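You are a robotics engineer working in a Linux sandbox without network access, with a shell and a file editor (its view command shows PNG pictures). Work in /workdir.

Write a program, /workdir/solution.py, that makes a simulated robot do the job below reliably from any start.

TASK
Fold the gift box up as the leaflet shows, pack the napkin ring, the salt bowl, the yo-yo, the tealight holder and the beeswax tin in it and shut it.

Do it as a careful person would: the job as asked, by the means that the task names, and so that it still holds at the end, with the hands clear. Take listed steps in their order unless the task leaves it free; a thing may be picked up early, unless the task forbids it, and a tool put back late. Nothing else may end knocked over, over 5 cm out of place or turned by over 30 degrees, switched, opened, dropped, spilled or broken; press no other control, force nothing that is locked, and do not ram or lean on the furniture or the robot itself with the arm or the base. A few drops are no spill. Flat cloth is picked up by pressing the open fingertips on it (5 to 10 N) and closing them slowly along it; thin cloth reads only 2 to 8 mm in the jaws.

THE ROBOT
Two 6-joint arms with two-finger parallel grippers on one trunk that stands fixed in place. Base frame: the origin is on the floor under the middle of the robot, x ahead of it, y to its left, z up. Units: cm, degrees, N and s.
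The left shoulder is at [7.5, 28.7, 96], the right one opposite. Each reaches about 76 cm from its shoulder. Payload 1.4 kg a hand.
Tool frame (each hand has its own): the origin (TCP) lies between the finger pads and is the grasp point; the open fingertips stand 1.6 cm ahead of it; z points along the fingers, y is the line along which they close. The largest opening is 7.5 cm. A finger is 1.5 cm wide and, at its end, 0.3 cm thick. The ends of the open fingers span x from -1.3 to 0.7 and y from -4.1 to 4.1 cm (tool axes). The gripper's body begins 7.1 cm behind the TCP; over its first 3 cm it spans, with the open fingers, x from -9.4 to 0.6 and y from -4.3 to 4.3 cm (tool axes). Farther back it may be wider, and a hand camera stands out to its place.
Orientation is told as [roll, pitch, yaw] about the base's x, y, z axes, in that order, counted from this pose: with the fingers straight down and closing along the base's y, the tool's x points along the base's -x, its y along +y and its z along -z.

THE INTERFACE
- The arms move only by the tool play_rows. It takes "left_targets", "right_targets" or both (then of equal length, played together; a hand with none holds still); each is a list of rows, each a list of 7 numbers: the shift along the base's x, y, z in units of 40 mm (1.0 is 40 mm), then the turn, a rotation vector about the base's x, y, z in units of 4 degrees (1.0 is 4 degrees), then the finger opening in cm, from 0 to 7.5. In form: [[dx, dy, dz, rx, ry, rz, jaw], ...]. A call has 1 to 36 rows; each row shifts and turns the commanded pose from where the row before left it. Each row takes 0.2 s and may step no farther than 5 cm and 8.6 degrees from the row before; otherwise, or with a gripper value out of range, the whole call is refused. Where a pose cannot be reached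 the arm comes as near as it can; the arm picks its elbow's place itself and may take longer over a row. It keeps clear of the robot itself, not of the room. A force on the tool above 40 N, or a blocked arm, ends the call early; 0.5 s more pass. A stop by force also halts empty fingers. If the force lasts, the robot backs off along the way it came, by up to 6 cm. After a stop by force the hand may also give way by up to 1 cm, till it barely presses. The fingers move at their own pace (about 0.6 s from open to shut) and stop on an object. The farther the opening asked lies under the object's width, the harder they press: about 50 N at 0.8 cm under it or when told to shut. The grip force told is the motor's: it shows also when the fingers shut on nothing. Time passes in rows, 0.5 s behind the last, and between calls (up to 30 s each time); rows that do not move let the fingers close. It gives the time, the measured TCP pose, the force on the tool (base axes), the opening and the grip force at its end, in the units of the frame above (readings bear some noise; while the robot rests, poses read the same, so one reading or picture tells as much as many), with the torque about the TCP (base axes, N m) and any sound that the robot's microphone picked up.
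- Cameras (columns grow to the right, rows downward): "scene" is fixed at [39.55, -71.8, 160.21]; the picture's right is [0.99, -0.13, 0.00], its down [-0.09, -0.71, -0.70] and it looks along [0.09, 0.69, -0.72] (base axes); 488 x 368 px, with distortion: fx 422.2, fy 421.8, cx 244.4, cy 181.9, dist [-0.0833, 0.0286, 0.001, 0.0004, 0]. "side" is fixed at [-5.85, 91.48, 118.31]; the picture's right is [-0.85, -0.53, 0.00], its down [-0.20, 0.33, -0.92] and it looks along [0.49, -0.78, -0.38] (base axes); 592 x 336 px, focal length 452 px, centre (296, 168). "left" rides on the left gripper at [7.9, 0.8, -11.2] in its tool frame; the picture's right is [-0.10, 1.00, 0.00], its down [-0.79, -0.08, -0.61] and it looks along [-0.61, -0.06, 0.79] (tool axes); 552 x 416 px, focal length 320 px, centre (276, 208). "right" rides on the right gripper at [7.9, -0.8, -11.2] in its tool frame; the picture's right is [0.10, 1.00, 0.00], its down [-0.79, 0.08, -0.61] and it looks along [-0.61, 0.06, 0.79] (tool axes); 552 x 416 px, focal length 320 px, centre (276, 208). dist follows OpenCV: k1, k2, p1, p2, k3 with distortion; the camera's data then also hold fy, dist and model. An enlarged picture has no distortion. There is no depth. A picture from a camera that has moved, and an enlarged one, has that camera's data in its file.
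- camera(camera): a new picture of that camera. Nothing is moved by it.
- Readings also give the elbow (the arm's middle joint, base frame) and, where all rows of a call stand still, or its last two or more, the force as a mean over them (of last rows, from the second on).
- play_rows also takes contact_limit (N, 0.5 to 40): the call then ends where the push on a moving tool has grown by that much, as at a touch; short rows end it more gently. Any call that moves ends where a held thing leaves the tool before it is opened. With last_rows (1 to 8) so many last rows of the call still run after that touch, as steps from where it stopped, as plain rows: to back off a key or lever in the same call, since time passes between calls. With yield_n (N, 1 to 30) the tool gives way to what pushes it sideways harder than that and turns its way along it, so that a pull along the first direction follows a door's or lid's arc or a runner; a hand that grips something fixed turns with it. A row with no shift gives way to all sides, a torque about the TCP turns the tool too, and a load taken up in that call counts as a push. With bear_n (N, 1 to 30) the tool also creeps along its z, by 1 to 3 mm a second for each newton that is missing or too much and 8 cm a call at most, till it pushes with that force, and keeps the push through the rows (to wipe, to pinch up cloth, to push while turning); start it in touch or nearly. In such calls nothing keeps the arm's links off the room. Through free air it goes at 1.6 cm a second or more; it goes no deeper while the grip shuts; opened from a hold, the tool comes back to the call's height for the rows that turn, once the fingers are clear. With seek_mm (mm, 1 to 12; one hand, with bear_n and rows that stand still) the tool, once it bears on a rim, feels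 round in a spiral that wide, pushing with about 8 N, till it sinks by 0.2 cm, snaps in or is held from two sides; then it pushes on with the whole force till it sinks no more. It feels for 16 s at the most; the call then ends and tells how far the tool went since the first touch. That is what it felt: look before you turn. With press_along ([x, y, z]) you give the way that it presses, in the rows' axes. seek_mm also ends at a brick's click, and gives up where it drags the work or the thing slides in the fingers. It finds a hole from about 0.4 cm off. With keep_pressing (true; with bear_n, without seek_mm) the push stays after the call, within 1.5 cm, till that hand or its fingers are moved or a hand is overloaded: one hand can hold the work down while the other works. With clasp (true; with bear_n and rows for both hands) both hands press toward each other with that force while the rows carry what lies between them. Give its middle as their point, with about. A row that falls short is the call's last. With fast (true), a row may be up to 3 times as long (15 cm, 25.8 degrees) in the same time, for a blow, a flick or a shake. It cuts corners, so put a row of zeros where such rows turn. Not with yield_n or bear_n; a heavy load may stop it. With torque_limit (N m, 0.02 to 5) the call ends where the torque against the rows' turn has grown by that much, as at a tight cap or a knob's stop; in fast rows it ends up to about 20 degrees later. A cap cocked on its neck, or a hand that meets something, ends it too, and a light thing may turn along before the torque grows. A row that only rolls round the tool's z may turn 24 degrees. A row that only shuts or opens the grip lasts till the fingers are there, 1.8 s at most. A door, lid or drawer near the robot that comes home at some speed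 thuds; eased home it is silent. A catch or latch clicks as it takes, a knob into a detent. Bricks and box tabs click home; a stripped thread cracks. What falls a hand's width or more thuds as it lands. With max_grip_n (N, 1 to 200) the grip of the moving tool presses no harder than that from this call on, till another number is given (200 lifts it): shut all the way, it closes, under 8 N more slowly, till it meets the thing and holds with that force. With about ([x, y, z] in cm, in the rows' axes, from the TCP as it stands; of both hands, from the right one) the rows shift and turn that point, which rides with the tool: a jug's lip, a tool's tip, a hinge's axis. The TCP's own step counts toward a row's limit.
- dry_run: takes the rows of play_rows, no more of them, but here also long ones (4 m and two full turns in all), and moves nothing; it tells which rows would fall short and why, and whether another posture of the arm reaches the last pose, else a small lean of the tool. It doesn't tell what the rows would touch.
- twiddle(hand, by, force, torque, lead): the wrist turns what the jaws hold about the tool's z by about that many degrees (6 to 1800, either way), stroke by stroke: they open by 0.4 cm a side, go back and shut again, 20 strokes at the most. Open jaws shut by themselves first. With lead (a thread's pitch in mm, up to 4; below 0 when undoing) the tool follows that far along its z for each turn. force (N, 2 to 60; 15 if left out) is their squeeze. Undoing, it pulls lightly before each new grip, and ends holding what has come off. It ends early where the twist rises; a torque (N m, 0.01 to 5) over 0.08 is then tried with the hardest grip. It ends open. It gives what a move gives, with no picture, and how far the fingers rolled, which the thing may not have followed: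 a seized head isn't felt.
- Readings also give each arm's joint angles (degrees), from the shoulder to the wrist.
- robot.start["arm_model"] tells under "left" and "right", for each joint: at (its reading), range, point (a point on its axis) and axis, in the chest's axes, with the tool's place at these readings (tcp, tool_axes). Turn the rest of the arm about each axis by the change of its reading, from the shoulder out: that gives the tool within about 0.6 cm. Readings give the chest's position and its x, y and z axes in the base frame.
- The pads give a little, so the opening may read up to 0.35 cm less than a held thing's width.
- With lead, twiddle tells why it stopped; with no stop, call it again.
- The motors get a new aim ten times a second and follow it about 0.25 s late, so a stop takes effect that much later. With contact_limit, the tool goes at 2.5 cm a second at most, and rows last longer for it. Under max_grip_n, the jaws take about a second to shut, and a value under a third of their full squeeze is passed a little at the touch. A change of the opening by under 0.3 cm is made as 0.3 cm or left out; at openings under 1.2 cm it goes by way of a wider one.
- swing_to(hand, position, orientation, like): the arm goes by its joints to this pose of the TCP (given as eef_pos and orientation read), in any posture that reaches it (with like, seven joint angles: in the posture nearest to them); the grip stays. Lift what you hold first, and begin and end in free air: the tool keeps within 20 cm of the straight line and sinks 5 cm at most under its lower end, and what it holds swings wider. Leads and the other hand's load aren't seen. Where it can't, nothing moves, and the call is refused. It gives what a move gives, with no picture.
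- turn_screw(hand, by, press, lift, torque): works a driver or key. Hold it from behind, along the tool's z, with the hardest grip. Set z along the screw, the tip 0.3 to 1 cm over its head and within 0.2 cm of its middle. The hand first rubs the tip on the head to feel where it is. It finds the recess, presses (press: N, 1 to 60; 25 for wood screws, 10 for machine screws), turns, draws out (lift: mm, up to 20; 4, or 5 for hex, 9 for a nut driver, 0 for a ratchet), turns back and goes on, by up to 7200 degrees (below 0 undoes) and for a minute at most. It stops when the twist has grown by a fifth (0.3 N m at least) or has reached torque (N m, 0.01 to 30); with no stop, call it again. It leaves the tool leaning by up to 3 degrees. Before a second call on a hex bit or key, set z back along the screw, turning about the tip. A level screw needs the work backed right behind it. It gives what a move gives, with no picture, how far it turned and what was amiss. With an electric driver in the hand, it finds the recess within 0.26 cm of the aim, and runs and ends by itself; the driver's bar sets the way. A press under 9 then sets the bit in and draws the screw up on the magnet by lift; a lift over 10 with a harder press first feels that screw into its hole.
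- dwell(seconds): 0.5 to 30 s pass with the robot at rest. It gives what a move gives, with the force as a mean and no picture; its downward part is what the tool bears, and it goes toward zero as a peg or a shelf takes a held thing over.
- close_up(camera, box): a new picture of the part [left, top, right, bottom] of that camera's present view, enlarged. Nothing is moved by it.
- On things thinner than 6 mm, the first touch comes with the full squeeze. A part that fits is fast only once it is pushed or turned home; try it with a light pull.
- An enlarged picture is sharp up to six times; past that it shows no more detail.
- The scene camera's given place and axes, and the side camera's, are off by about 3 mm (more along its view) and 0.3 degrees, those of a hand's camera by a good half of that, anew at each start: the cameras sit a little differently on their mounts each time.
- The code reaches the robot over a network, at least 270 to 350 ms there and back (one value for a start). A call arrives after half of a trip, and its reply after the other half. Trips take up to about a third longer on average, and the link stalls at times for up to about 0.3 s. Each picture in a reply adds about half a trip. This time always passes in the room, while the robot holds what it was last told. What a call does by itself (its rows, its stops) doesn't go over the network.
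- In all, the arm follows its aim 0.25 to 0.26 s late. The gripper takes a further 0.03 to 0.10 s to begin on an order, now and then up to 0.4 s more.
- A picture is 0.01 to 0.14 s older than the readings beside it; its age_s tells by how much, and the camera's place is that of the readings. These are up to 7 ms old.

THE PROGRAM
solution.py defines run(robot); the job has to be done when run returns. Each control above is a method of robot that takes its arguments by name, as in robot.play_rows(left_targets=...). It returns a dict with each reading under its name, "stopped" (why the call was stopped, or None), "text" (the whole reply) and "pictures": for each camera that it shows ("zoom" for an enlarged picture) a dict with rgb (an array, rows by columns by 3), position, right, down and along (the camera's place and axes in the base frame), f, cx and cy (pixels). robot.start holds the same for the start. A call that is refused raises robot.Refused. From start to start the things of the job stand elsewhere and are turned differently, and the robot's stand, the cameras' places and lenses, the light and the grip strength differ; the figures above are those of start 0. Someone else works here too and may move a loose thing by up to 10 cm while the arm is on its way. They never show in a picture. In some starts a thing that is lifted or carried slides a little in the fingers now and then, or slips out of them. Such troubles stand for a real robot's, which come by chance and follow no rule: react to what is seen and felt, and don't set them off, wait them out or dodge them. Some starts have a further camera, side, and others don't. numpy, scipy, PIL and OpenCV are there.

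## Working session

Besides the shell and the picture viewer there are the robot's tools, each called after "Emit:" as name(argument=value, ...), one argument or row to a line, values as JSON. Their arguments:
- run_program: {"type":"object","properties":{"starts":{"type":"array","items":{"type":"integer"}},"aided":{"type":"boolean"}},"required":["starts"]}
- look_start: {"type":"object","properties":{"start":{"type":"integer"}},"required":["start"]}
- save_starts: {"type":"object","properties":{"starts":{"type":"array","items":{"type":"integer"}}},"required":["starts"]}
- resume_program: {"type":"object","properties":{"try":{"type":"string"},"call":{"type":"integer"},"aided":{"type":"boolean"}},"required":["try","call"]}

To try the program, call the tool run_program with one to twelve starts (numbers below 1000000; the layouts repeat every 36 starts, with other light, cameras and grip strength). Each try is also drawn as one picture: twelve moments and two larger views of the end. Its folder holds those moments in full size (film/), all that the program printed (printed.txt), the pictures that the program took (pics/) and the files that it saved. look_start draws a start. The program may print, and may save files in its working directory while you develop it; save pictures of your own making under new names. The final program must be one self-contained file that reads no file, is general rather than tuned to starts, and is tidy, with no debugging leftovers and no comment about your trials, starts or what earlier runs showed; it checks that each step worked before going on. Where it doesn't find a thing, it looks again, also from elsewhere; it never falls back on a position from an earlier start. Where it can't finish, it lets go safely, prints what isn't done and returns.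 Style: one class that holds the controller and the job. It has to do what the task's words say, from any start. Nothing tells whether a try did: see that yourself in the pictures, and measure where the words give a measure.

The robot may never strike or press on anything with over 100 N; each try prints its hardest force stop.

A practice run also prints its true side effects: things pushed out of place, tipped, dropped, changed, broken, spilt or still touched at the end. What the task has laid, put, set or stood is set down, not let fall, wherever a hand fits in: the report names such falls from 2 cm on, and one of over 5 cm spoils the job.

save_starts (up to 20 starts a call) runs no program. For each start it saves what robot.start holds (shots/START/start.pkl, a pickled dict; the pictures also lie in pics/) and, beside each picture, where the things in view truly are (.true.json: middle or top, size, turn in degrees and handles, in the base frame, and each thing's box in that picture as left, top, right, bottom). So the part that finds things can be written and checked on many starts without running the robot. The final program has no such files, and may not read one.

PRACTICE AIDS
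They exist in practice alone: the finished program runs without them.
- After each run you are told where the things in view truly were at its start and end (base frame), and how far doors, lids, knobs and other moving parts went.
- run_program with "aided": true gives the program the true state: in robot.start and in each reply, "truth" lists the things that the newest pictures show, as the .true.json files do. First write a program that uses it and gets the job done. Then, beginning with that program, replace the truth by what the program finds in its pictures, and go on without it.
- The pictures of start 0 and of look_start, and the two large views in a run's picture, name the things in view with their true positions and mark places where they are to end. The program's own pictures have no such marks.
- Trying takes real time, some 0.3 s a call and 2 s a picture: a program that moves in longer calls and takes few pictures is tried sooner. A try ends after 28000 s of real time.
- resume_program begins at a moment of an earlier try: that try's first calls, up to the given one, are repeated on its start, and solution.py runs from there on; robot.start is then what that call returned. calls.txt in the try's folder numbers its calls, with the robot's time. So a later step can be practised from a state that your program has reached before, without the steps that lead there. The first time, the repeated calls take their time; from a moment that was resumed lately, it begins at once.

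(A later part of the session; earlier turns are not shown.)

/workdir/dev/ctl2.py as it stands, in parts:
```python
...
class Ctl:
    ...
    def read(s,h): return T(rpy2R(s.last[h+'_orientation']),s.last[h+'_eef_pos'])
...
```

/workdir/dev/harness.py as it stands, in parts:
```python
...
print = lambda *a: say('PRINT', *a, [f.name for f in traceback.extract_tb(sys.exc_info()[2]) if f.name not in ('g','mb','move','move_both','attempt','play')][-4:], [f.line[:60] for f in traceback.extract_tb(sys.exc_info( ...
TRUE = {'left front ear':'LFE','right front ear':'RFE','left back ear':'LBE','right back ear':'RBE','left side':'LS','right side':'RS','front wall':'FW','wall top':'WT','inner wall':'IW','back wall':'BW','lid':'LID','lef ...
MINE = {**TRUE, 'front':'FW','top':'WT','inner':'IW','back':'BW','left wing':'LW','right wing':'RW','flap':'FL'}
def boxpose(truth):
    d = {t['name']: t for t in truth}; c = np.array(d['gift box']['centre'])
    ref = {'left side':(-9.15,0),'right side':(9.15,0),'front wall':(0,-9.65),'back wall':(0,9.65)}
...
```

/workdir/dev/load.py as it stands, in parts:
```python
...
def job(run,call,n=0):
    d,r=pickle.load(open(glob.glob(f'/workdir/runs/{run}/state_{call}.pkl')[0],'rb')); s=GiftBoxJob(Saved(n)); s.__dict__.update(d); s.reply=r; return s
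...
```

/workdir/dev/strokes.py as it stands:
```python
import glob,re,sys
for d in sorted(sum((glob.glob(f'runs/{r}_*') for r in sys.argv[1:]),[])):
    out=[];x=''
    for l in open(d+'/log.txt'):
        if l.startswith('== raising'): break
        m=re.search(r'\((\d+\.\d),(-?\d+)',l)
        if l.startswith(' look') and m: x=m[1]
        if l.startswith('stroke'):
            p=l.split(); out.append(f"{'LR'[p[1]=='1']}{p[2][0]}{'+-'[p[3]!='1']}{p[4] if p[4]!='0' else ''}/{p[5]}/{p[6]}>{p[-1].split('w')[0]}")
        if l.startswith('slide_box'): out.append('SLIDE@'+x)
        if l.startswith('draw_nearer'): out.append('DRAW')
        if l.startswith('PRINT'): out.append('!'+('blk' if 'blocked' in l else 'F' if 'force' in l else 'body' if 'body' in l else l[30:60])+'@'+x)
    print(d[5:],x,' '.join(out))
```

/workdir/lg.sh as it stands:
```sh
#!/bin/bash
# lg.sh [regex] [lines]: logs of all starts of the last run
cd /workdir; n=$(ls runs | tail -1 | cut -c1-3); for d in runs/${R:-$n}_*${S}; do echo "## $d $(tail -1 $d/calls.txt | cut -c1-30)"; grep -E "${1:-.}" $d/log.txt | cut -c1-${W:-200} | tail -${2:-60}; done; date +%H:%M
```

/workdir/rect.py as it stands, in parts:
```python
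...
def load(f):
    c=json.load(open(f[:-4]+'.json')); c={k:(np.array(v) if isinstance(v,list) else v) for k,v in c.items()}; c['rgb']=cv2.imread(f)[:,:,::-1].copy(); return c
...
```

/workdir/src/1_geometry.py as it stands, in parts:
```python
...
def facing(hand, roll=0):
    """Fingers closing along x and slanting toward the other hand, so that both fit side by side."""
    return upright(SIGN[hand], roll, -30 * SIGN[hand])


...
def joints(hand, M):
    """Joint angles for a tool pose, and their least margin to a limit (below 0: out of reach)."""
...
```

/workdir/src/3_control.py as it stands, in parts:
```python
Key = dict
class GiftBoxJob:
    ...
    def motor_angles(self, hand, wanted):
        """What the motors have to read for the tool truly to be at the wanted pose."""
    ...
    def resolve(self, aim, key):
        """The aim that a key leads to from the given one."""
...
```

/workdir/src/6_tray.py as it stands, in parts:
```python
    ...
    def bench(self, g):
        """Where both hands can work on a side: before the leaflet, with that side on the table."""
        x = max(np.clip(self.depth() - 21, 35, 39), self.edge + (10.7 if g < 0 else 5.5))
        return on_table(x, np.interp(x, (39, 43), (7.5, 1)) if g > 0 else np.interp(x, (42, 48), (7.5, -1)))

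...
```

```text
truly, at the start (base frame, cm): gift box middle [49.2, 23.3, 74.1], turned 1.0 degrees; napkin ring middle [50.1, -3.0, 75.2], turned -119.0 degrees; gift box inside top [49.2, 23.5, 74.3], turned 1.0 degrees; salt bowl middle [36.8, -17.5, 75.2], turned 1.0 degrees; yo-yo middle [45.2, -26.8, 75.2], turned -29.0 degrees; tealight holder middle [44.4, -15.5, 75.2], turned -15.0 degrees; beeswax tin middle [37.5, -4.6, 75.0], turned 163.0 degrees; gift box left front ear middle [37.8, 10.8, 74.1], turned to -0.0 degrees (shut 90.0, open 0.0); gift box left side middle [37.5, 23.1, 74.1], turned to 0.0 degrees (shut 90.0, open 0.0); gift box wall top middle [49.4, 8.4, 74.1], turned to -0.0 degrees (shut 90.0, open 0.0); gift box front wall middle [49.4, 11.2, 74.1], turned to -0.0 degrees (shut 90.0, open 0.0); gift box inner wall middle [49.5, 5.6, 74.1], turned to 0.0 degrees (shut 90.0, open 0.0); gift box left back ear middle [37.3, 35.1, 74.1], turned to 0.0 degrees (shut 90.0, open 0.0); gift box right front ear middle [61.0, 11.3, 74.1], turned to -0.0 degrees (shut 90.0, open 0.0); gift box back wall middle [48.9, 35.4, 74.1], turned to -0.0 degrees (shut 90.0, open 0.0)
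truly, at the end (base frame, cm): gift box middle [40.5, -0.1, 74.1], turned 15.0 degrees; napkin ring middle [40.4, 0.0, 75.5], turned -119.0 degrees; gift box inside top [40.5, 0.1, 74.3], turned 15.0 degrees; salt bowl middle [37.1, -5.3, 75.5], turned 14.0 degrees; yo-yo middle [43.7, 5.4, 75.5], turned 14.0 degrees; tealight holder middle [34.7, 3.1, 75.5], turned 14.0 degrees; beeswax tin middle [45.6, -2.5, 75.3], turned 162.0 degrees; gift box left lid wing middle [32.3, -1.8, 77.2], turned to 97.9 degrees (shut 90.0, open 0.0); gift box left side middle [31.7, -2.4, 76.6], turned to 91.2 degrees (shut 90.0, open 0.0); gift box lid middle [40.3, 0.6, 79.1], turned to 92.0 degrees (shut 90.0, open 0.0); gift box left front ear middle [36.9, -10.7, 76.5], turned to 89.6 degrees (shut 90.0, open 0.0); gift box wall top middle [42.9, -9.1, 79.1], turned to 85.9 degrees (shut 90.0, open 0.0); gift box left back ear middle [32.0, 7.4, 76.5], turned to 89.5 degrees (shut 90.0, open 0.0); gift box lid flap middle [42.7, -8.3, 77.2], turned to 87.6 degrees (shut 90.0, open 0.0); gift box inner wall middle [42.8, -8.7, 76.7], turned to 93.3 degrees (shut 90.0, open 0.0); gift box front wall middle [43.0, -9.4, 76.6], turned to 89.4 degrees (shut 90.0, open 0.0)
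truly, parts that move: gift box left front ear turns from 90 (shut) to 0 (open) degrees: -0 at the start, -11.8 to 148.7 on the way, 89.6 at the end; gift box left side turns from 90 (shut) to 0 (open) degrees: 0 at the start, 0 to 140.2 on the way, 91.2 at the end; gift box wall top turns from 90 (shut) to 0 (open) degrees: -0 at the start, -0 to 98.4 on the way, 85.9 at the end; gift box front wall turns from 90 (shut) to 0 (open) degrees: -0 at the start, -0 to 90.7 on the way, 89.4 at the end; gift box inner wall turns from 90 (shut) to 0 (open) degrees: 0 at the start, 0 to 112 on the way, 93.3 at the end; gift box left back ear turns from 90 (shut) to 0 (open) degrees: 0 at the start, -11.8 to 150.7 on the way, 89.5 at the end; gift box right front ear turns from 90 (shut) to 0 (open) degrees: -0 at the start, -5.3 to 155.6 on the way, 89.6 at the end; gift box back wall turns from 90 (shut) to 0 (open) degrees: -0 at the start, -0.1 to 90.7 on the way, 87.4 at the end

start 15: the program ran to its end; ended at 2184 s after 699 calls; force stops 2, the hardest at 40 N; side effects: none; picture: runs/115_start15/film.png
truly, at the start (base frame, cm): gift box middle [37.0, 25.4, 74.1], turned 4.0 degrees; napkin ring middle [57.3, -24.6, 75.2], turned -23.0 degrees; gift box inside top [37.0, 25.5, 74.3], turned 4.0 degrees; salt bowl middle [29.8, -3.2, 75.2], turned -19.0 degrees; yo-yo middle [60.8, -7.0, 75.2], turned 13.0 degrees; tealight holder middle [33.6, -22.4, 75.2], turned 132.0 degrees; beeswax tin middle [50.7, -1.0, 75.0], turned -114.0 degrees; gift box left front ear middle [26.3, 12.3, 74.1], turned to -0.0 degrees (shut 90.0, open 0.0); gift box front wall middle [37.9, 13.3, 74.1], turned to -0.0 degrees (shut 90.0, open 0.0);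 gift box wall top middle [38.1, 10.5, 74.1], turned to -0.0 degrees (shut 90.0, open 0.0); gift box inner wall middle [38.3, 7.8, 74.1], turned to 0.0 degrees (shut 90.0, open 0.0); gift box left side middle [25.4, 24.5, 74.1], turned to 0.0 degrees (shut 90.0, open 0.0); gift box right front ear middle [49.5, 14.0, 74.1], turned to -0.0 degrees (shut 90.0, open 0.0); gift box right side middle [48.6, 26.2, 74.1], turned to 0.0 degrees (shut 90.0, open 0.0); gift box left back ear middle [24.5, 36.5, 74.1], turned to 0.0 degrees (shut 90.0, open 0.0); gift box back wall middle [36.1, 37.5, 74.1], turned to -0.0 degrees (shut 90.0, open 0.0)
truly, at the end (base frame, cm): gift box middle [40.5, -0.1, 74.1], turned 13.0 degrees; napkin ring middle [40.7, -0.3, 75.5], turned 5.0 degrees; gift box inside top [40.5, 0.1, 74.3], turned 13.0 degrees; salt bowl middle [37.2, -5.2, 75.5], turned -20.0 degrees; yo-yo middle [44.0, 5.7, 75.5], turned 29.0 degrees; tealight holder middle [34.7, 3.0, 75.5], turned -167.0 degrees; beeswax tin middle [45.6, -3.1, 75.3], turned -116.0 degrees; gift box left lid wing middle [32.2, -1.6, 77.1], turned to 96.3 degrees (shut 90.0, open 0.0); gift box left side middle [31.6, -2.2, 76.6], turned to 90.3 degrees (shut 90.0, open 0.0); gift box lid middle [40.4, 0.6, 79.0], turned to 92.7 degrees (shut 90.0, open 0.0); gift box left front ear middle [36.6, -10.6, 76.6], turned to 89.6 degrees (shut 90.0, open 0.0); gift box wall top middle [42.7, -9.2, 79.1], turned to 86.4 degrees (shut 90.0, open 0.0); gift box left back ear middle [32.2, 7.6, 76.6], turned to 89.5 degrees (shut 90.0, open 0.0); gift box lid flap middle [42.5, -8.4, 77.0], turned to 87.0 degrees (shut 90.0, open 0.0); gift box inner wall middle [42.6, -8.8, 76.7], turned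 to 92.7 degrees (shut 90.0, open 0.0); gift box front wall middle [42.8, -9.5, 76.6], turned to 89.4 degrees (shut 90.0, open 0.0)
truly, parts that move: gift box left front ear turns from 90 (shut) to 0 (open) degrees: -0 at the start, -11.7 to 149.5 on the way, 89.6 at the end; gift box front wall turns from 90 (shut) to 0 (open) degrees: -0 at the start, -0 to 90.6 on the way, 89.4 at the end; gift box wall top turns from 90 (shut) to 0 (open) degrees: -0 at the start, -0.1 to 98.3 on the way, 86.4 at the end; gift box inner wall turns from 90 (shut) to 0 (open) degrees: 0 at the start, 0 to 110.2 on the way, 92.7 at the end; gift box left side turns from 90 (shut) to 0 (open) degrees: 0 at the start, 0 to 140.2 on the way, 90.3 at the end; gift box right front ear turns from 90 (shut) to 0 (open) degrees: -0 at the start, -6.1 to 153.6 on the way, 89.6 at the end; gift box right side turns from 90 (shut) to 0 (open) degrees: 0 at the start, 0 to 137.3 on the way, 89.6 at the end; gift box left back ear turns from 90 (shut) to 0 (open) degrees: 0 at the start, -11.7 to 150.5 on the way, 89.5 at the end

start 16: the program ran to its end; ended at 1838 s after 587 calls; force stops 0; side effects: none; picture: runs/115_start16/film.png
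truly, at the start (base frame, cm): gift box middle [39.5, 20.4, 74.1], turned -23.0 degrees; napkin ring middle [26.0, -7.0, 75.2], turned 107.0 degrees; gift box inside top [39.6, 20.6, 74.3], turned -23.0 degrees; salt bowl middle [46.2, -30.4, 75.2], turned 90.0 degrees; yo-yo middle [55.8, -1.9, 75.2], turned -6.0 degrees; tealight holder middle [28.8, -18.6, 75.2], turned -51.0 degrees; beeswax tin middle [34.9, -8.6, 75.0], turned -110.0 degrees; gift box front wall middle [34.8, 9.2, 74.1], turned to -0.0 degrees (shut 90.0, open 0.0); gift box left front ear middle [24.1, 13.6, 74.1], turned to -0.0 degrees (shut 90.0, open 0.0); gift box wall top middle [33.8, 6.6, 74.1], turned to -0.0 degrees (shut 90.0, open 0.0); gift box inner wall middle [32.7, 4.1, 74.1], turned to 0.0 degrees (shut 90.0, open 0.0); gift box left side middle [28.8, 24.9, 74.1], turned to 0.0 degrees (shut 90.0, open 0.0); gift box right front ear middle [45.5, 4.7, 74.1], turned to -0.0 degrees (shut 90.0, open 0.0); gift box right side middle [50.2, 16.0, 74.1], turned to 0.0 degrees (shut 90.0, open 0.0); gift box back wall middle [44.1, 31.6, 74.1], turned to -0.0 degrees (shut 90.0, open 0.0); gift box left back ear middle [33.4, 36.0, 74.1], turned to 0.0 degrees (shut 90.0, open 0.0)
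truly, at the end (base frame, cm): gift box middle [40.9, 0.2, 74.1], turned 14.0 degrees; napkin ring middle [40.7, 0.0, 75.5], turned 90.0 degrees; gift box inside top [40.9, 0.4, 74.3], turned 14.0 degrees; salt bowl middle [37.4, -4.7, 75.5], turned 129.0 degrees; yo-yo middle [44.0, 5.4, 75.5], turned 9.0 degrees; tealight holder middle [35.0, 3.2, 75.5], turned 13.0 degrees; beeswax tin middle [45.9, -2.8, 75.3], turned -111.0 degrees; gift box left lid wing middle [32.6, -1.4, 77.2], turned to 97.1 degrees (shut 90.0, open 0.0); gift box left side middle [32.1, -1.9, 76.6], turned to 90.9 degrees (shut 90.0, open 0.0); gift box lid middle [40.8, 0.9, 79.1], turned to 92.3 degrees (shut 90.0, open 0.0); gift box left front ear middle [37.1, -10.3, 76.6], turned to 89.6 degrees (shut 90.0, open 0.0); gift box wall top middle [43.1, -8.9, 79.1], turned to 86.7 degrees (shut 90.0, open 0.0); gift box left back ear middle [32.6, 7.8, 76.6], turned to 89.7 degrees (shut 90.0, open 0.0); gift box lid flap middle [42.9, -8.1, 77.1], turned to 87.3 degrees (shut 90.0, open 0.0); gift box inner wall middle [43.0, -8.5, 76.7], turned to 92.4 degrees (shut 90.0, open 0.0); gift box front wall middle [43.2, -9.2, 76.6], turned to 89.4 degrees (shut 90.0, open 0.0)
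truly, parts that move: gift box front wall turns from 90 (shut) to 0 (open) degrees: -0 at the start, -0 to 90.7 on the way, 89.4 at the end; gift box left front ear turns from 90 (shut) to 0 (open) degrees: -0 at the start, -11.7 to 151.9 on the way, 89.6 at the end; gift box wall top turns from 90 (shut) to 0 (open) degrees: -0 at the start, -0 to 98.4 on the way, 86.7 at the end; gift box inner wall turns from 90 (shut) to 0 (open) degrees: 0 at the start, 0 to 110.6 on the way, 92.4 at the end; gift box left side turns from 90 (shut) to 0 (open) degrees: 0 at the start, 0 to 140.2 on the way, 90.9 at the end; gift box right front ear turns from 90 (shut) to 0 (open) degrees: -0 at the start, -3.5 to 155.6 on the way, 89.6 at the end; gift box right side turns from 90 (shut) to 0 (open) degrees: 0 at the start, 0 to 135.9 on the way, 89.6 at the end; gift box back wall turns from 90 (shut) to 0 (open) degrees: -0 at the start, -0.2 to 89.4 on the way, 87.5 at the end

start 17: the program ran to its end; ended at 1934 s after 593 calls; force stops 0; side effects: none; picture: runs/115_start17/film.png
truly, at the start (base frame, cm): gift box middle [38.2, 12.9, 74.1], turned 17.0 degrees; napkin ring middle [34.9, -27.8, 75.2], turned -95.0 degrees; gift box inside top [38.1, 13.1, 74.3], turned 17.0 degrees; salt bowl middle [56.3, -10.2, 75.2], turned 151.0 degrees; yo-yo middle [53.8, -18.5, 75.2], turned 13.0 degrees; tealight holder middle [29.4, -11.0, 75.2], turned 62.0 degrees; beeswax tin middle [25.2, -25.9, 75.0], turned -4.0 degrees; gift box left side middle [27.1, 9.5, 74.1], turned to 0.0 degrees (shut 90.0, open 0.0); gift box left front ear middle [30.7, -2.2, 74.1], turned to -0.0 degrees (shut 90.0, open 0.0); gift box front wall middle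 [41.7, 1.3, 74.1], turned to -0.0 degrees (shut 90.0, open 0.0); gift box wall top middle [42.6, -1.3, 74.1], turned to -0.0 degrees (shut 90.0, open 0.0); gift box left back ear middle [23.5, 21.0, 74.1], turned to 0.0 degrees (shut 90.0, open 0.0); gift box back wall middle [34.6, 24.5, 74.1], turned to -0.0 degrees (shut 90.0, open 0.0); gift box inner wall middle [43.4, -4.0, 74.1], turned to 0.0 degrees (shut 90.0, open 0.0); gift box right side middle [49.3, 16.3, 74.1], turned to 0.0 degrees (shut 90.0, open 0.0); gift box right front ear middle [52.9, 4.6, 74.1], turned to -0.0 degrees (shut 90.0, open 0.0)
truly, at the end (base frame, cm): gift box middle [40.7, -0.1, 74.1], turned 14.0 degrees; napkin ring middle [40.7, 0.1, 75.5], turned -69.0 degrees; gift box inside top [40.6, 0.1, 74.3], turned 14.0 degrees; salt bowl middle [37.2, -5.2, 75.5], turned -180.0 degrees; yo-yo middle [44.0, 5.5, 75.5], turned 56.0 degrees; tealight holder middle [34.9, 3.1, 75.5], turned 14.0 degrees; beeswax tin middle [45.7, -2.8, 75.3], turned -4.0 degrees; gift box left lid wing middle [32.4, -1.8, 77.2], turned to 96.0 degrees (shut 90.0, open 0.0); gift box left side middle [31.8, -2.3, 76.6], turned to 90.9 degrees (shut 90.0, open 0.0); gift box lid middle [40.5, 0.6, 79.1], turned to 92.1 degrees (shut 90.0, open 0.0); gift box wall top middle [43.0, -9.2, 79.1], turned to 85.7 degrees (shut 90.0, open 0.0); gift box left front ear middle [37.0, -10.7, 76.6], turned to 89.6 degrees (shut 90.0, open 0.0); gift box left back ear middle [32.2, 7.4, 76.6], turned to 89.9 degrees (shut 90.0, open 0.0); gift box lid flap middle [42.8, -8.4, 77.2], turned to 87.5 degrees (shut 90.0, open 0.0); gift box inner wall middle [42.9, -8.8, 76.7], turned to 93.4 degrees (shut 90.0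, open 0.0); gift box front wall middle [43.1, -9.5, 76.6], turned to 89.4 degrees (shut 90.0, open 0.0)
truly, parts that move: gift box left side turns from 90 (shut) to 0 (open) degrees: 0 at the start, 0 to 140.3 on the way, 90.9 at the end; gift box left front ear turns from 90 (shut) to 0 (open) degrees: -0 at the start, -11.9 to 147.9 on the way, 89.6 at the end; gift box front wall turns from 90 (shut) to 0 (open) degrees: -0 at the start, -0 to 90.7 on the way, 89.4 at the end; gift box wall top turns from 90 (shut) to 0 (open) degrees: -0 at the start, -0 to 98.3 on the way, 85.7 at the end; gift box left back ear turns from 90 (shut) to 0 (open) degrees: 0 at the start, -11.9 to 153.3 on the way, 89.9 at the end; gift box back wall turns from 90 (shut) to 0 (open) degrees: -0 at the start, -0.4 to 91.3 on the way, 87.4 at the end; gift box inner wall turns from 90 (shut) to 0 (open) degrees: 0 at the start, 0 to 110.8 on the way, 93.4 at the end; gift box right side turns from 90 (shut) to 0 (open) degrees: 0 at the start, 0 to 136.5 on the way, 89.6 at the end

start 18: the program ran to its end; ended at 1942 s after 622 calls; force stops 2, the hardest at 40 N; side effects: none; picture: runs/115_start18/film.png
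truly, at the start (base frame, cm): gift box middle [45.3, 13.0, 74.1], turned 29.0 degrees; napkin ring middle [28.5, -24.5, 75.2], turned -109.0 degrees; gift box inside top [45.2, 13.1, 74.3], turned 29.0 degrees; salt bowl middle [59.3, -20.6, 75.2], turned 168.0 degrees; yo-yo middle [35.0, -14.3, 75.2], turned 120.0 degrees; tealight holder middle [49.4, -33.3, 75.2], turned 11.0 degrees; beeswax tin middle [36.8, -28.0, 75.0], turned -48.0 degrees; gift box left side middle [35.2, 7.3, 74.1], turned to 0.0 degrees (shut 90.0, open 0.0); gift box left back ear middle [29.3, 17.9, 74.1], turned to 0.0 degrees (shut 90.0, open 0.0); gift box left front ear middle [41.2, -3.4, 74.1], turned to -0.0 degrees (shut 90.0, open 0.0); gift box back wall middle [39.4, 23.6, 74.1], turned to -0.0 degrees (shut 90.0, open 0.0); gift box front wall middle [51.2, 2.4, 74.1], turned to -0.0 degrees (shut 90.0, open 0.0); gift box wall top middle [52.6, 0.0, 74.1], turned to -0.0 degrees (shut 90.0, open 0.0); gift box left lid wing middle [24.3, 28.8, 74.1], turned to 0.0 degrees (shut 90.0, open 0.0); gift box inner wall middle [53.9, -2.4, 74.1], turned to 0.0 degrees (shut 90.0, open 0.0); gift box right side middle [55.5, 18.7, 74.1], turned to 0.0 degrees (shut 90.0, open 0.0)
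truly, at the end (base frame, cm): gift box middle [40.2, 0.1, 74.1], turned 13.0 degrees; napkin ring middle [40.3, 0.1, 75.5], turned -98.0 degrees; gift box inside top [40.2, 0.3, 74.3], turned 13.0 degrees; salt bowl middle [36.9, -4.8, 75.5], turned -165.0 degrees; yo-yo middle [43.6, 5.8, 75.5], turned 132.0 degrees; tealight holder middle [34.4, 3.4, 75.5], turned 103.0 degrees; beeswax tin middle [45.2, -2.8, 75.3], turned -66.0 degrees; gift box left lid wing middle [31.9, -1.5, 77.2], turned to 96.6 degrees (shut 90.0, open 0.0); gift box left side middle [31.4, -2.0, 76.6], turned to 90.2 degrees (shut 90.0, open 0.0); gift box lid middle [40.1, 0.8, 79.1], turned to 92.2 degrees (shut 90.0, open 0.0); gift box left front ear middle [36.4, -10.4, 76.6], turned to 89.6 degrees (shut 90.0, open 0.0); gift box wall top middle [42.4, -9.0, 79.1], turned to 86.3 degrees (shut 90.0, open 0.0); gift box left back ear middle [31.9, 7.7, 76.6], turned to 89.8 degrees (shut 90.0, open 0.0); gift box lid flap middle [42.2, -8.2, 77.1], turned to 87.4 degrees (shut 90.0, open 0.0); gift box inner wall middle [42.3, -8.6, 76.7], turned to 92.8 degrees (shut 90.0, open 0.0); gift box front wall middle [42.5, -9.3, 76.6], turned to 89.4 degrees (shut 90.0, open 0.0)
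truly, parts that move: gift box left side turns from 90 (shut) to 0 (open) degrees: 0 at the start, 0 to 140.1 on the way, 90.2 at the end; gift box left back ear turns from 90 (shut) to 0 (open) degrees: 0 at the start, -11.6 to 153.1 on the way, 89.8 at the end; gift box left front ear turns from 90 (shut) to 0 (open) degrees: -0 at the start, -11.7 to 149.9 on the way, 89.6 at the end; gift box back wall turns from 90 (shut) to 0 (open) degrees: -0 at the start, -0.1 to 90.2 on the way, 87.5 at the end; gift box front wall turns from 90 (shut) to 0 (open) degrees: -0 at the start, -0 to 90.6 on the way, 89.4 at the end; gift box wall top turns from 90 (shut) to 0 (open) degrees: -0 at the start, -0 to 98.4 on the way, 86.3 at the end; gift box left lid wing turns from 90 (shut) to 0 (open) degrees: 0 at the start, 0 to 163.4 on the way, 96.6 at the end; gift box inner wall turns from 90 (shut) to 0 (open) degrees: 0 at the start, 0 to 110.4 on the way, 92.8 at the end

start 19: the program ran to its end; ended at 2124 s after 649 calls; force stops 1, the hardest at 40 N; side effects: none; picture: runs/115_start19/film.png
truly, at the start (base frame, cm): gift box middle [48.4, 23.6, 74.1], turned 17.0 degrees; napkin ring middle [46.9, -31.4, 75.2], turned -113.0 degrees; gift box inside top [48.3, 23.8, 74.3], turned 17.0 degrees; salt bowl middle [40.4, -15.1, 75.2], turned 125.0 degrees; yo-yo middle [65.1, -9.0, 75.2], turned -150.0 degrees; tealight holder middle [38.6, -4.7, 75.2], turned -144.0 degrees; beeswax tin middle [60.9, -17.6, 75.0], turned -103.0 degrees; gift box left side middle [37.3, 20.2, 74.1], turned to 0.0 degrees (shut 90.0, open 0.0); gift box left front ear middle [41.0, 8.5, 74.1], turned to -0.0 degrees (shut 90.0, open 0.0);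 gift box left back ear middle [33.7, 31.7, 74.1], turned to 0.0 degrees (shut 90.0, open 0.0); gift box front wall middle [52.0, 12.1, 74.1], turned to -0.0 degrees (shut 90.0, open 0.0); gift box wall top middle [52.8, 9.4, 74.1], turned to -0.0 degrees (shut 90.0, open 0.0); gift box inner wall middle [53.7, 6.8, 74.1], turned to 0.0 degrees (shut 90.0, open 0.0); gift box back wall middle [44.8, 35.2, 74.1], turned to -0.0 degrees (shut 90.0, open 0.0); gift box right side middle [59.5, 27.1, 74.1], turned to 0.0 degrees (shut 90.0, open 0.0); gift box right front ear middle [63.1, 15.4, 74.1], turned to -0.0 degrees (shut 90.0, open 0.0)
truly, at the end (base frame, cm): gift box middle [40.9, -0.1, 74.1], turned 13.0 degrees; napkin ring middle [40.7, 0.0, 75.5], turned -71.0 degrees; gift box inside top [40.9, 0.1, 74.3], turned 13.0 degrees; salt bowl middle [37.4, -5.0, 75.5], turned 138.0 degrees; yo-yo middle [44.1, 5.3, 75.5], turned -138.0 degrees; tealight holder middle [35.1, 3.3, 75.5], turned -167.0 degrees; beeswax tin middle [46.1, -3.1, 75.3], turned -85.0 degrees; gift box left lid wing middle [32.6, -1.6, 77.2], turned to 96.7 degrees (shut 90.0, open 0.0); gift box left side middle [32.0, -2.2, 76.6], turned to 90.6 degrees (shut 90.0, open 0.0); gift box lid middle [40.7, 0.6, 79.2], turned to 91.9 degrees (shut 90.0, open 0.0); gift box left front ear middle [37.0, -10.6, 76.6], turned to 89.6 degrees (shut 90.0, open 0.0); gift box wall top middle [43.1, -9.2, 79.1], turned to 86.5 degrees (shut 90.0, open 0.0); gift box left back ear middle [32.6, 7.6, 76.6], turned to 89.5 degrees (shut 90.0, open 0.0); gift box lid flap middle [42.9, -8.4, 77.2], turned to 87.6 degrees (shut 90.0, open 0.0); gift box inner wall middle [43.0, -8.8, 76.7], turned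 to 92.7 degrees (shut 90.0, open 0.0); gift box front wall middle [43.1, -9.5, 76.6], turned to 89.4 degrees (shut 90.0, open 0.0)
truly, parts that move: gift box left side turns from 90 (shut) to 0 (open) degrees: 0 at the start, 0 to 141.7 on the way, 90.6 at the end; gift box left front ear turns from 90 (shut) to 0 (open) degrees: -0 at the start, -14.9 to 151.6 on the way, 89.6 at the end; gift box left back ear turns from 90 (shut) to 0 (open) degrees: 0 at the start, -14.9 to 155 on the way, 89.5 at the end; gift box front wall turns from 90 (shut) to 0 (open) degrees: -0 at the start, -0 to 90.7 on the way, 89.4 at the end; gift box wall top turns from 90 (shut) to 0 (open) degrees: -0 at the start, -0.1 to 98.4 on the way, 86.5 at the end; gift box inner wall turns from 90 (shut) to 0 (open) degrees: 0 at the start, 0 to 109.7 on the way, 92.7 at the end; gift box back wall turns from 90 (shut) to 0 (open) degrees: -0 at the start, -0.2 to 91.3 on the way, 87.4 at the end; gift box right side turns from 90 (shut) to 0 (open) degrees: 0 at the start, 0 to 136.9 on the way, 89.6 at the end
```

```bash
cd /workdir; W=230 ./lg.sh 'PRINT|rror|GAVE|thud| packed False|below.*False' 12; python3 dev/strokes.py 115
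```

```text
## runs/115_start0 660 2112.6 s camera
 below 551 napk False dip80 off25.1 lat0.4
## runs/115_start14 644 2030.1 s camera
 below 146 teal False dip80 off7.6 lat-1.3
PRINT Trouble in raising the sides: the left hand falls short ['raise_sides', 'let_go'] ['self.move(hand, Key(push=(0, 0, 0)), Key(by=0.3 * up),']
## runs/115_start15 699 2184.1 s camera
## runs/115_start16 587 1837.6 s camera
## runs/115_start17 593 1933.6 s camera
## runs/115_start18 622 1941.8 s camera
PRINT Trouble in folding the front wall: stopped in row 4 (left hand): the force on the tool passed its limit at 40 N (the readings are from after the stop) ['fold_front', 'sink_tabs'] ["self.move('right', Key(R=astride(0, 5, -5),
## runs/115_start19 649 2123.4 s camera
PRINT Trouble in folding the left wing: the left hand falls short ['fold_wing', 'bend'] ["self.move('left', *around, hold=28)"]
## runs/115_start5 597 1942.7 s camera
PRINT Trouble in raising the sides: the left hand falls short ['raise_sides', 'let_go'] ['self.move(hand, Key(push=(0, 0, 0)), Key(by=0.3 * up),']
## runs/115_start6 618 2003.9 s camera
## runs/115_start7 573 1815.2 s camera
## runs/115_start8 616 1941.3 s camera
PRINT Trouble in raising the sides: the left hand falls short ['raise_sides', 'let_go'] ['self.move(hand, Key(push=(0, 0, 0)), Key(by=0.3 * up),']
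PRINT Trouble in raising the sides: the left hand falls short ['raise_sides', 'let_go'] ['self.move(hand, Key(push=(0, 0, 0)), Key(by=0.3 * up),']
## runs/115_start9 320 930.2 s camera
PRINT Trouble in folding the right back ear: the right hand can't reach ['fold_ear', 'hold_side', 'travel', 'target'] ['self.travel(hand, Key(R=facing(hand, 6 * g), at=(9.6 * g, al']
PRINT Trouble in folding the right back ear: the right hand can't reach ['fold_ear', 'hold_side', 'travel', 'target'] ['self.travel(hand, Key(R=facing(hand, 6 * g), at=(9.6 * g, al']
PRINT Trouble in folding the right back ear: the right hand can't reach ['fold_ear', 'hold_side', 'travel', 'target'] ['self.travel(hand, Key(R=facing(hand, 6 * g), at=(9.6 * g, al']
GAVE UP folding the right back ear
07:58
115_start0 47.1 Rl-3/30/14>3 Rl-6/30/18>8 Rl-3/46/11>8 Rl-6/46/18>11 Rl-3/46/14>13 Rl-/46/18>30 Rl-/46/11>35 Rl+3/46/11>76 Ll+/30/11>0 Ll+/30/18>0 Ll-/30/14>1 Ll--3/30/18>18 Ll+/30/11>26 Ll+/30/11>32 Ll+/30/11>32 Ll+-3/30/11>64
115_start14 41.8 DRAW Rl+/30/14>8 Rl+/46/18>27 Rl+/46/11>39 Rl+/46/11>77 Ll+/30/11>3 Ll-/30/18>3 !ides: the left hand falls shor@38.3 Ll+/30/14>18 Ll+/38/11>32 Ll+/30/11>37 Ll+/30/11>37 Ll-/30/11>37 Ll+/30/11>37 Ll-/30/11>65
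115_start15 41.5 Rl+/30/14>8 Rl+/46/18>8 Rl+/46/11>12 Rl-/46/18>29 Rl+/46/11>47 Rl+/46/11>77 SLIDE@37.4 Ll+-6/30/14>5 Ll+-6/30/18>19 Ll+/38/11>19 Ll+3/38/11>19 Ll+/30/18>32 Ll+/30/11>62
115_start16 40.4 Rl+/30/14>8 Rl+/46/18>28 Rl+/46/11>46 Rl+/46/11>77 Ll-/30/11>4 Ll-3/30/18>18 Ll-/38/11>28 Ll-/38/11>34 Ll-/30/11>66
115_start17 39.9 Rl-/30/14>0 Rl-/30/18>14 Rl-/46/11>30 Rl-/46/11>49 Rl-/46/11>77 Ll+/30/11>4 Ll+-3/30/18>16 Ll+-3/38/11>17 Ll+/38/14>31 Ll+3/38/11>40 Ll+3/38/11>69
115_start18 48.4 Rl--6/30/14>0 Rl--6/30/18>10 Rl--6/46/11>10 Rl--6/46/18>31 Rl--6/46/11>49 Rl--6/46/11>77 Ll+3/30/14>4 Ll+3/30/18>17 Ll+3/30/11>17 Ll+6/30/11>25 Ll+6/30/11>32 Ll+6/30/11>64
115_start19 39.0 Rl+/30/14>7 Rl+/46/18>26 Rl+/46/11>39 Rl+/46/11>76 Ll+/30/11>2 Ll+/30/18>17 Ll+/30/11>17 Ll+/30/14>28 Ll+/30/11>28 Ll+3/30/11>32 Ll+6/30/11>34 Ll-6/30/11>35 Ll-3/30/11>36 SLIDE@37.6 Ll+-3/38/11>38 Ll+/38/11>73
115_start5 39.3 Rl+/30/14>0 Rl-/30/18>15 Rl+/46/11>24 Rl+/46/11>24 Rl-/46/11>39 Rl-/46/11>78 SLIDE@36.9 Ll+-6/30/11>10 Ll+-3/46/18>10 !ides: the left hand falls shor@36.6 Ll+-3/46/14>28 Ll+/46/11>40 Ll+/38/11>71
115_start6 37.5 Rl+-6/30/14>0 Rl+-6/30/18>9 Rl+-6/46/11>9 Rl+-6/46/18>15 Rl+-6/46/11>15 Rl--6/46/14>31 Rl--6/46/11>65 Ll+6/30/18>16 Ll+6/30/11>16 Ll+6/30/11>29 Ll+6/30/11>30 Ll+6/30/11>30 Ll+6/30/11>31 Ll+6/30/11>32 SLIDE@37.2 Ll+/38/11>73
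115_start7 43.1 Rl--6/30/14>5 Rl--6/30/18>22 Rl--6/46/11>34 Rl--6/46/11>69 Ll+3/30/11>0 Ll+3/30/18>17 Ll+3/30/11>17 Ll+3/30/11>32 Ll+6/30/11>60
115_start8 37.9 Rl+/30/14>10 Rl+/46/18>30 Rl+/46/11>40 Rl+/46/11>76 SLIDE@37.4 Ll+-6/30/11>3 Ll+-3/30/18>3 !ides: the left hand falls shor@36.6 Ll+-6/30/14>17 Ll+-6/38/11>20 Ll+/46/18>20 !ides: the left hand falls shor@36.8 Ll+/46/11>36 Ll+-3/38/11>71
115_start9 41.9 Rl+-6/30/14>10 Ll-/30/18>15 Ll-/30/11>15 Ll-3/30/11>15 Ll-/30/18>29 DRAW Ll+/30/11>30 Ll-3/30/11>62 Rl+/46/14>31 Rl+/46/11>50 Rl+/46/11>77
```

```bash
cd /workdir; tail -32 runs/115_start9/log.txt | cut -c1-220; grep -h below runs/115_*/log.txt | awk '{print $3,$5,$6,$7}' | sort -k2 | tr '\n' ';' | sed 's/dip//g; s/off//g; s/lat//g'
```

```text
stroke -1 left 1 0 30 11 30w7.5F1
 look 225 l 1.00 (41.6,18.7,1) err0.7,0.4,0.3 LS=32/30
stroke -1 left -1 3 30 11 62w7.5F2
 look 234 l 1.00 (42.3,18.9,1) err0.7,0.5,0.2 LS=64/62
stroke 1 left 1 0 46 14 31w7.5F1
 look 243 l 1.00 (42.1,18.9,1) err0.9,0.4,0.4 RS=34/31
stroke 1 left 1 0 46 11 50w7.5F2
 look 252 l 1.00 (41.7,18.9,2) err0.9,0.4,0.4 RS=53/50
stroke 1 left 1 0 46 11 77w7.5F1
 look 261 l 1.00 (41.9,18.9,2) err0.9,0.4,0.2 RS=77/77
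== raising the sides call 261 t 671 cpu 25
 look 268 l 1.00 (40.0,7.9,1) err1.0,0.3,-0.1 LS=65/62
slide_box 81/76w0.2F2
 look 280 l 1.00 (40.1,8.0,1) err1.0,0.4,-0.1 LS=83/83
crease_side -1 62w7.0F1 81w0.2F2
== creasing the left side call 280 t 756 cpu 28
 look 292 l 1.00 (40.4,7.8,1) err1.2,0.3,0.2 RS=84/81
crease_side 1 136w4.1F10 81w4.0F2
== creasing the right side call 292 t 813 cpu 29
 look 306 r 1.00 (40.2,7.8,1) err1.0,0.3,-0.0 
fold_ear 1 -1 153/83w0.0F2 90/83w0.0F1
== folding the right front ear call 306 t 877 cpu 30
fold_ear 1 1 
PRINT Trouble in folding the right back ear: the right hand can't reach ['fold_ear', 'hold_side', 'travel', 'target'] ['self.travel(hand, Key(R=facing(hand, 6 * g), at=(9.6 * g, al']
 look 312 l 1.00 (40.2,7.8,1) err1.0,0.4,-0.1 
fold_ear 1 1 
PRINT Trouble in folding the right back ear: the right hand can't reach ['fold_ear', 'hold_side', 'travel', 'target'] ['self.travel(hand, Key(R=facing(hand, 6 * g), at=(9.6 * g, al']
 look 316 l 1.00 (40.2,7.8,1) err0.9,0.4,-0.0 
fold_ear 1 1 
PRINT Trouble in folding the right back ear: the right hand can't reach ['fold_ear', 'hold_side', 'travel', 'target'] ['self.travel(hand, Key(R=facing(hand, 6 * g), at=(9.6 * g, al']
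 look 320 l 0.99 (40.2,7.8,1) err1.0,0.4,-0.0 
GAVE UP folding the right back ear
yo-y 55 0.1 -0.1;yo-y 60 0.2 -0.2;teal 65 0.0 0.0;yo-y 65 0.0 0.0;bees 65 0.1 -0.0;yo-y 65 0.1 -0.0;yo-y 65 0.1 -0.1;bees 65 0.1 0.1;salt 65 0.1 0.1;teal 65 0.1 0.1;yo-y 65 0.1 0.1;yo-y 65 0.1 0.1;yo-y 65 0.1 0.1;yo-y 65 0.1 0.1;yo-y 65 0.1 0.1;napk 65 0.2 -0.1;teal 65 0.2 -0.1;yo-y 65 0.2 0.2;yo-y 65 0.2 0.2;yo-y 65 0.2 0.2;yo-y 65 0.2 0.2;yo-y 65 0.2 0.2;salt 70 0.1 -0.0;bees 70 0.1 -0.1;salt 70 0.1 0.1;salt 70 0.1 0.1;teal 70 0.2 0.1;salt 75 0.1 -0.0;teal 75 0.1 -0.0;bees 75 0.1 -0.1;bees 75 0.1 -0.1;teal 75 0.1 0.0;salt 75 0.2 0.2;teal 75 0.2 0.2;teal 75 0.3 0.3;teal 77 0.2 0.0;napk 80 0.0 0.0;napk 80 0.0 0.0;napk 80 0.0 0.0;teal 80 0.0 0.0;teal 80 0.0 0.0;bees 80 0.1 -0.0;napk 80 0.1 -0.0;napk 80 0.1 -0.0;napk 80 0.1 -0.0;salt 80 0.1 -0.0;teal 80 0.1 -0.0;yo-y 80 0.1 -0.0;bees 80 0.1 -0.1;bees 80 0.1 -0.1;napk 80 0.1 -0.1;napk 80 0.1 -0.1;napk 80 0.1 -0.1;salt 80 0.1 -0.1;teal 80 0.1 -0.1;napk 80 0.1 0.0;napk 80 0.1 0.0;napk 80 0.1 0.0;napk 80 0.1 0.0;salt 80 0.1 0.0;salt 80 0.1 0.0;teal 80 0.1 0.0;teal 80 0.1 0.0;teal 80 0.1 0.0;napk 80 0.1 0.1;napk 80 0.1 0.1;salt 80 0.1 0.1;teal 80 0.1 0.1;teal 80 0.1 0.1;yo-y 80 0.1 0.1;bees 80 0.2 -0.1;bees 80 0.2 -0.2;bees 80 0.2 -0.2;napk 80 0.2 -0.2;napk 80 0.2 -0.2;napk 80 0.2 -0.2;bees 80 0.2 0.2;teal 80 0.2 0.2;napk 80 25.1 0.4;teal 80 7.6 -1.3;bees 85 0.1 -0.0;bees 85 0.1 -0.1;bees 85 0.2 -0.1;bees 85 0.2 -0.1;bees 85 0.2 -0.1;bees 85 0.2 -0.1;bees 85 0.3 -0.1;bees 85 0.3 -0.1;salt 90 0.0 0.0;salt 90 0.0 0.0;salt 90 0.1 -0.0;salt 90 0.1 0.0;napk 90 0.1 0.1;salt 90 0.1 0.1;salt 90 0.1 0.1;
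```

```bash
cd /workdir; cat > /tmp/t.py <<'E'
exec(open('/workdir/dev/load.py').read())
import os,re
for d in sorted(glob.glob('runs/115_*')+glob.glob('runs/104_*')):
    m=re.search(r'== folding the right front ear call (\d+)',open(d+'/log.txt').read())
    s=job(d[5:],m[1]); s.frame=s.box; g=1
    out=[]
    for hand,along in (('right',-6.5),('left',6.5)):
      for z in (7.5,1):
        a=s.resolve(s.aim[hand],Key(R=facing(hand,6*g),at=(9.6*g,along,z),tip=(.6,0),width=4))
        q,mg=joints(hand,a['pose']); q2,m2=s.motor_angles(hand,a['pose'])
        out.append('%s %.0f/%.0f'%(hand[0],mg,m2))
        if d.endswith('115_start9'): print(q,q2)
    print(d[5:],s.box[:2,3],s.bench(1)[:2,3],s.edge,*out,s.error['right'][10:13],s.error['left'][10:13])
E
python3 /tmp/t.py
```

```text
104_start0 [39.88  7.25] [39.   7.5] 27.5 r 18/16 r 26/25 l 29/25 l 40/36 [-0.2   0.36 -0.25] [-0.46 -0.24 -0.2 ]
104_start1 [39.78  7.61] [39.   7.5] 26.5 r 18/6 r 26/18 l 29/33 l 40/44 [-0.88 -0.11 -0.33] [ 1.03  0.1  -0.55]
104_start11 [39.77  7.73] [39.   7.5] 27.0 r 16/18 r 25/26 l 30/25 l 40/36 [ 0.48 -0.22 -0.46] [-0.88  0.12 -0.26]
104_start12 [39.81  8.03] [39.   7.5] 21.5 r 12/15 r 22/24 l 30/29 l 41/40 [ 0.38  0.17 -0.56] [-0.2  -0.07 -0.25]
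104_start13 [37.31  7.75] [37.5  7.5] 22.0 r 33/34 r 41/42 l 34/30 l 45/41 [ 0.44  0.17 -0.34] [-0.53 -0.07  0.07]
104_start2 [38.38  7.93] [38.   7.5] 22.0 r 26/23 r 32/30 l 33/30 l 43/41 [-0.1   0.01 -0.52] [-0.51  0.02 -0.36]
104_start3 [40.05  7.98] [39.   7.5] 22.0 r 7/-13 r 18/11 l 30/33 l 41/44 [-0.75  0.09 -0.12] [ 0.98 -0.31 -0.38]
104_start34 [35.5  7.6] [36.   7.5] 17.5 r 38/41 r 49/51 l 37/36 l 45/42 [ 0.58 -0.01 -0.1 ] [-0.22  0.02 -0.02]
104_start4 [39.88  7.71] [39.   7.5] 27.5 r 14/14 r 23/24 l 30/25 l 40/35 [ 0.26 -0.13 -0.22] [-0.78  0.18 -0.07]
104_start6 [39.76  7.64] [39.   7.5] 27.0 r 19/8 r 27/20 l 29/29 l 40/40 [-0.78 -0.25 -0.48] [ 0.24  0.1  -0.28]
104_start8 [35.42  7.68] [35.5  7.5] 17.5 r 38/32 r 49/42 l 37/41 l 45/45 [-1.45 -0.04  0.26] [ 1.08 -0.11 -0.27]
104_start9 [39.17  7.48] [39.   7.5] 27.5 r 22/8 r 30/20 l 31/28 l 42/39 [-1.44 -0.19  0.04] [-0.13  0.11 -0.15]
115_start0 [38.83  7.17] [39.   7.5] 27.5 r 28/26 r 34/33 l 31/27 l 42/37 [-0.2   0.3  -0.23] [-0.44 -0.19 -0.17]
115_start14 [39.81  7.71] [39.   7.5] 27.0 r 16/20 r 24/28 l 30/26 l 40/37 [ 0.41  0.49 -0.39] [-0.5  -0.26 -0.19]
115_start15 [39.86  7.85] [39.   7.5] 22.0 r 18/16 r 26/25 l 28/30 l 39/41 [-0.05  0.03 -0.15] [ 0.56  0.05 -0.46]
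115_start16 [39.54  7.46] [39.   7.5] 21.5 r 21/15 r 29/24 l 29/33 l 40/44 [-0.64  0.17 -0.23] [ 0.8  -0.1  -0.33]
115_start17 [39.34  7.82] [39.   7.5] 21.0 r 16/20 r 25/28 l 32/32 l 42/42 [ 0.59  0.16 -0.69] [-0.06 -0.2  -0.39]
115_start18 [39.73  7.92] [39.   7.5] 22.0 r 18/15 r 27/25 l 29/27 l 39/38 [-0.2  -0.04 -0.39] [-0.28  0.08  0.15]
115_start19 [39.03  7.46] [39.   7.5] 26.5 r 24/17 r 31/26 l 31/34 l 42/43 [-0.78 -0.03 -0.39] [ 1.16 -0.07 -0.57]
115_start5 [39.08  7.57] [39.   7.5] 17.5 r 23/12 r 30/22 l 31/36 l 42/45 [-1.35  0.38 -0.25] [ 1.2  -0.34 -0.16]
115_start6 [38.94  7.8 ] [39.   7.5] 27.0 r 27/20 r 34/28 l 29/29 l 40/40 [-0.81 -0.15 -0.38] [ 0.24  0.   -0.27]
115_start7 [39.77  7.66] [39.   7.5] 21.5 r 19/20 r 27/28 l 29/25 l 39/36 [ 0.32 -0.03 -0.46] [-0.62  0.09  0.03]
115_start8 [35.44  7.62] [35.5  7.5] 17.5 r 38/31 r 48/42 l 37/41 l 46/46 [-1.42 -0.02  0.26] [ 1.06 -0.11 -0.27]
[ 30.33  69.21  31.46  68.62  61.23 -56.66] [ 29.58  78.37  13.76  82.76  61.65 -57.2 ]
[ 30.33  71.27  42.16  55.85  61.23 -56.66] [ 29.69  80.87  23.19  70.79  61.66 -57.07]
[ 13.39  49.13  69.37  58.86  59.56 -72.93] [ 13.73  49.84  68.21  61.65  58.89 -70.46]
[ 13.39  54.85  74.38  48.14  59.56 -72.93] [ 13.76  55.5   73.24  50.9   58.89 -70.42]
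115_start9 [40.2   7.76] [39.   7.5] 27.5 r 9/-26 r 20/1 l 29/26 l 40/37 [-1.51 -0.28  0.15] [-0.07  0.18 -0.05]
```

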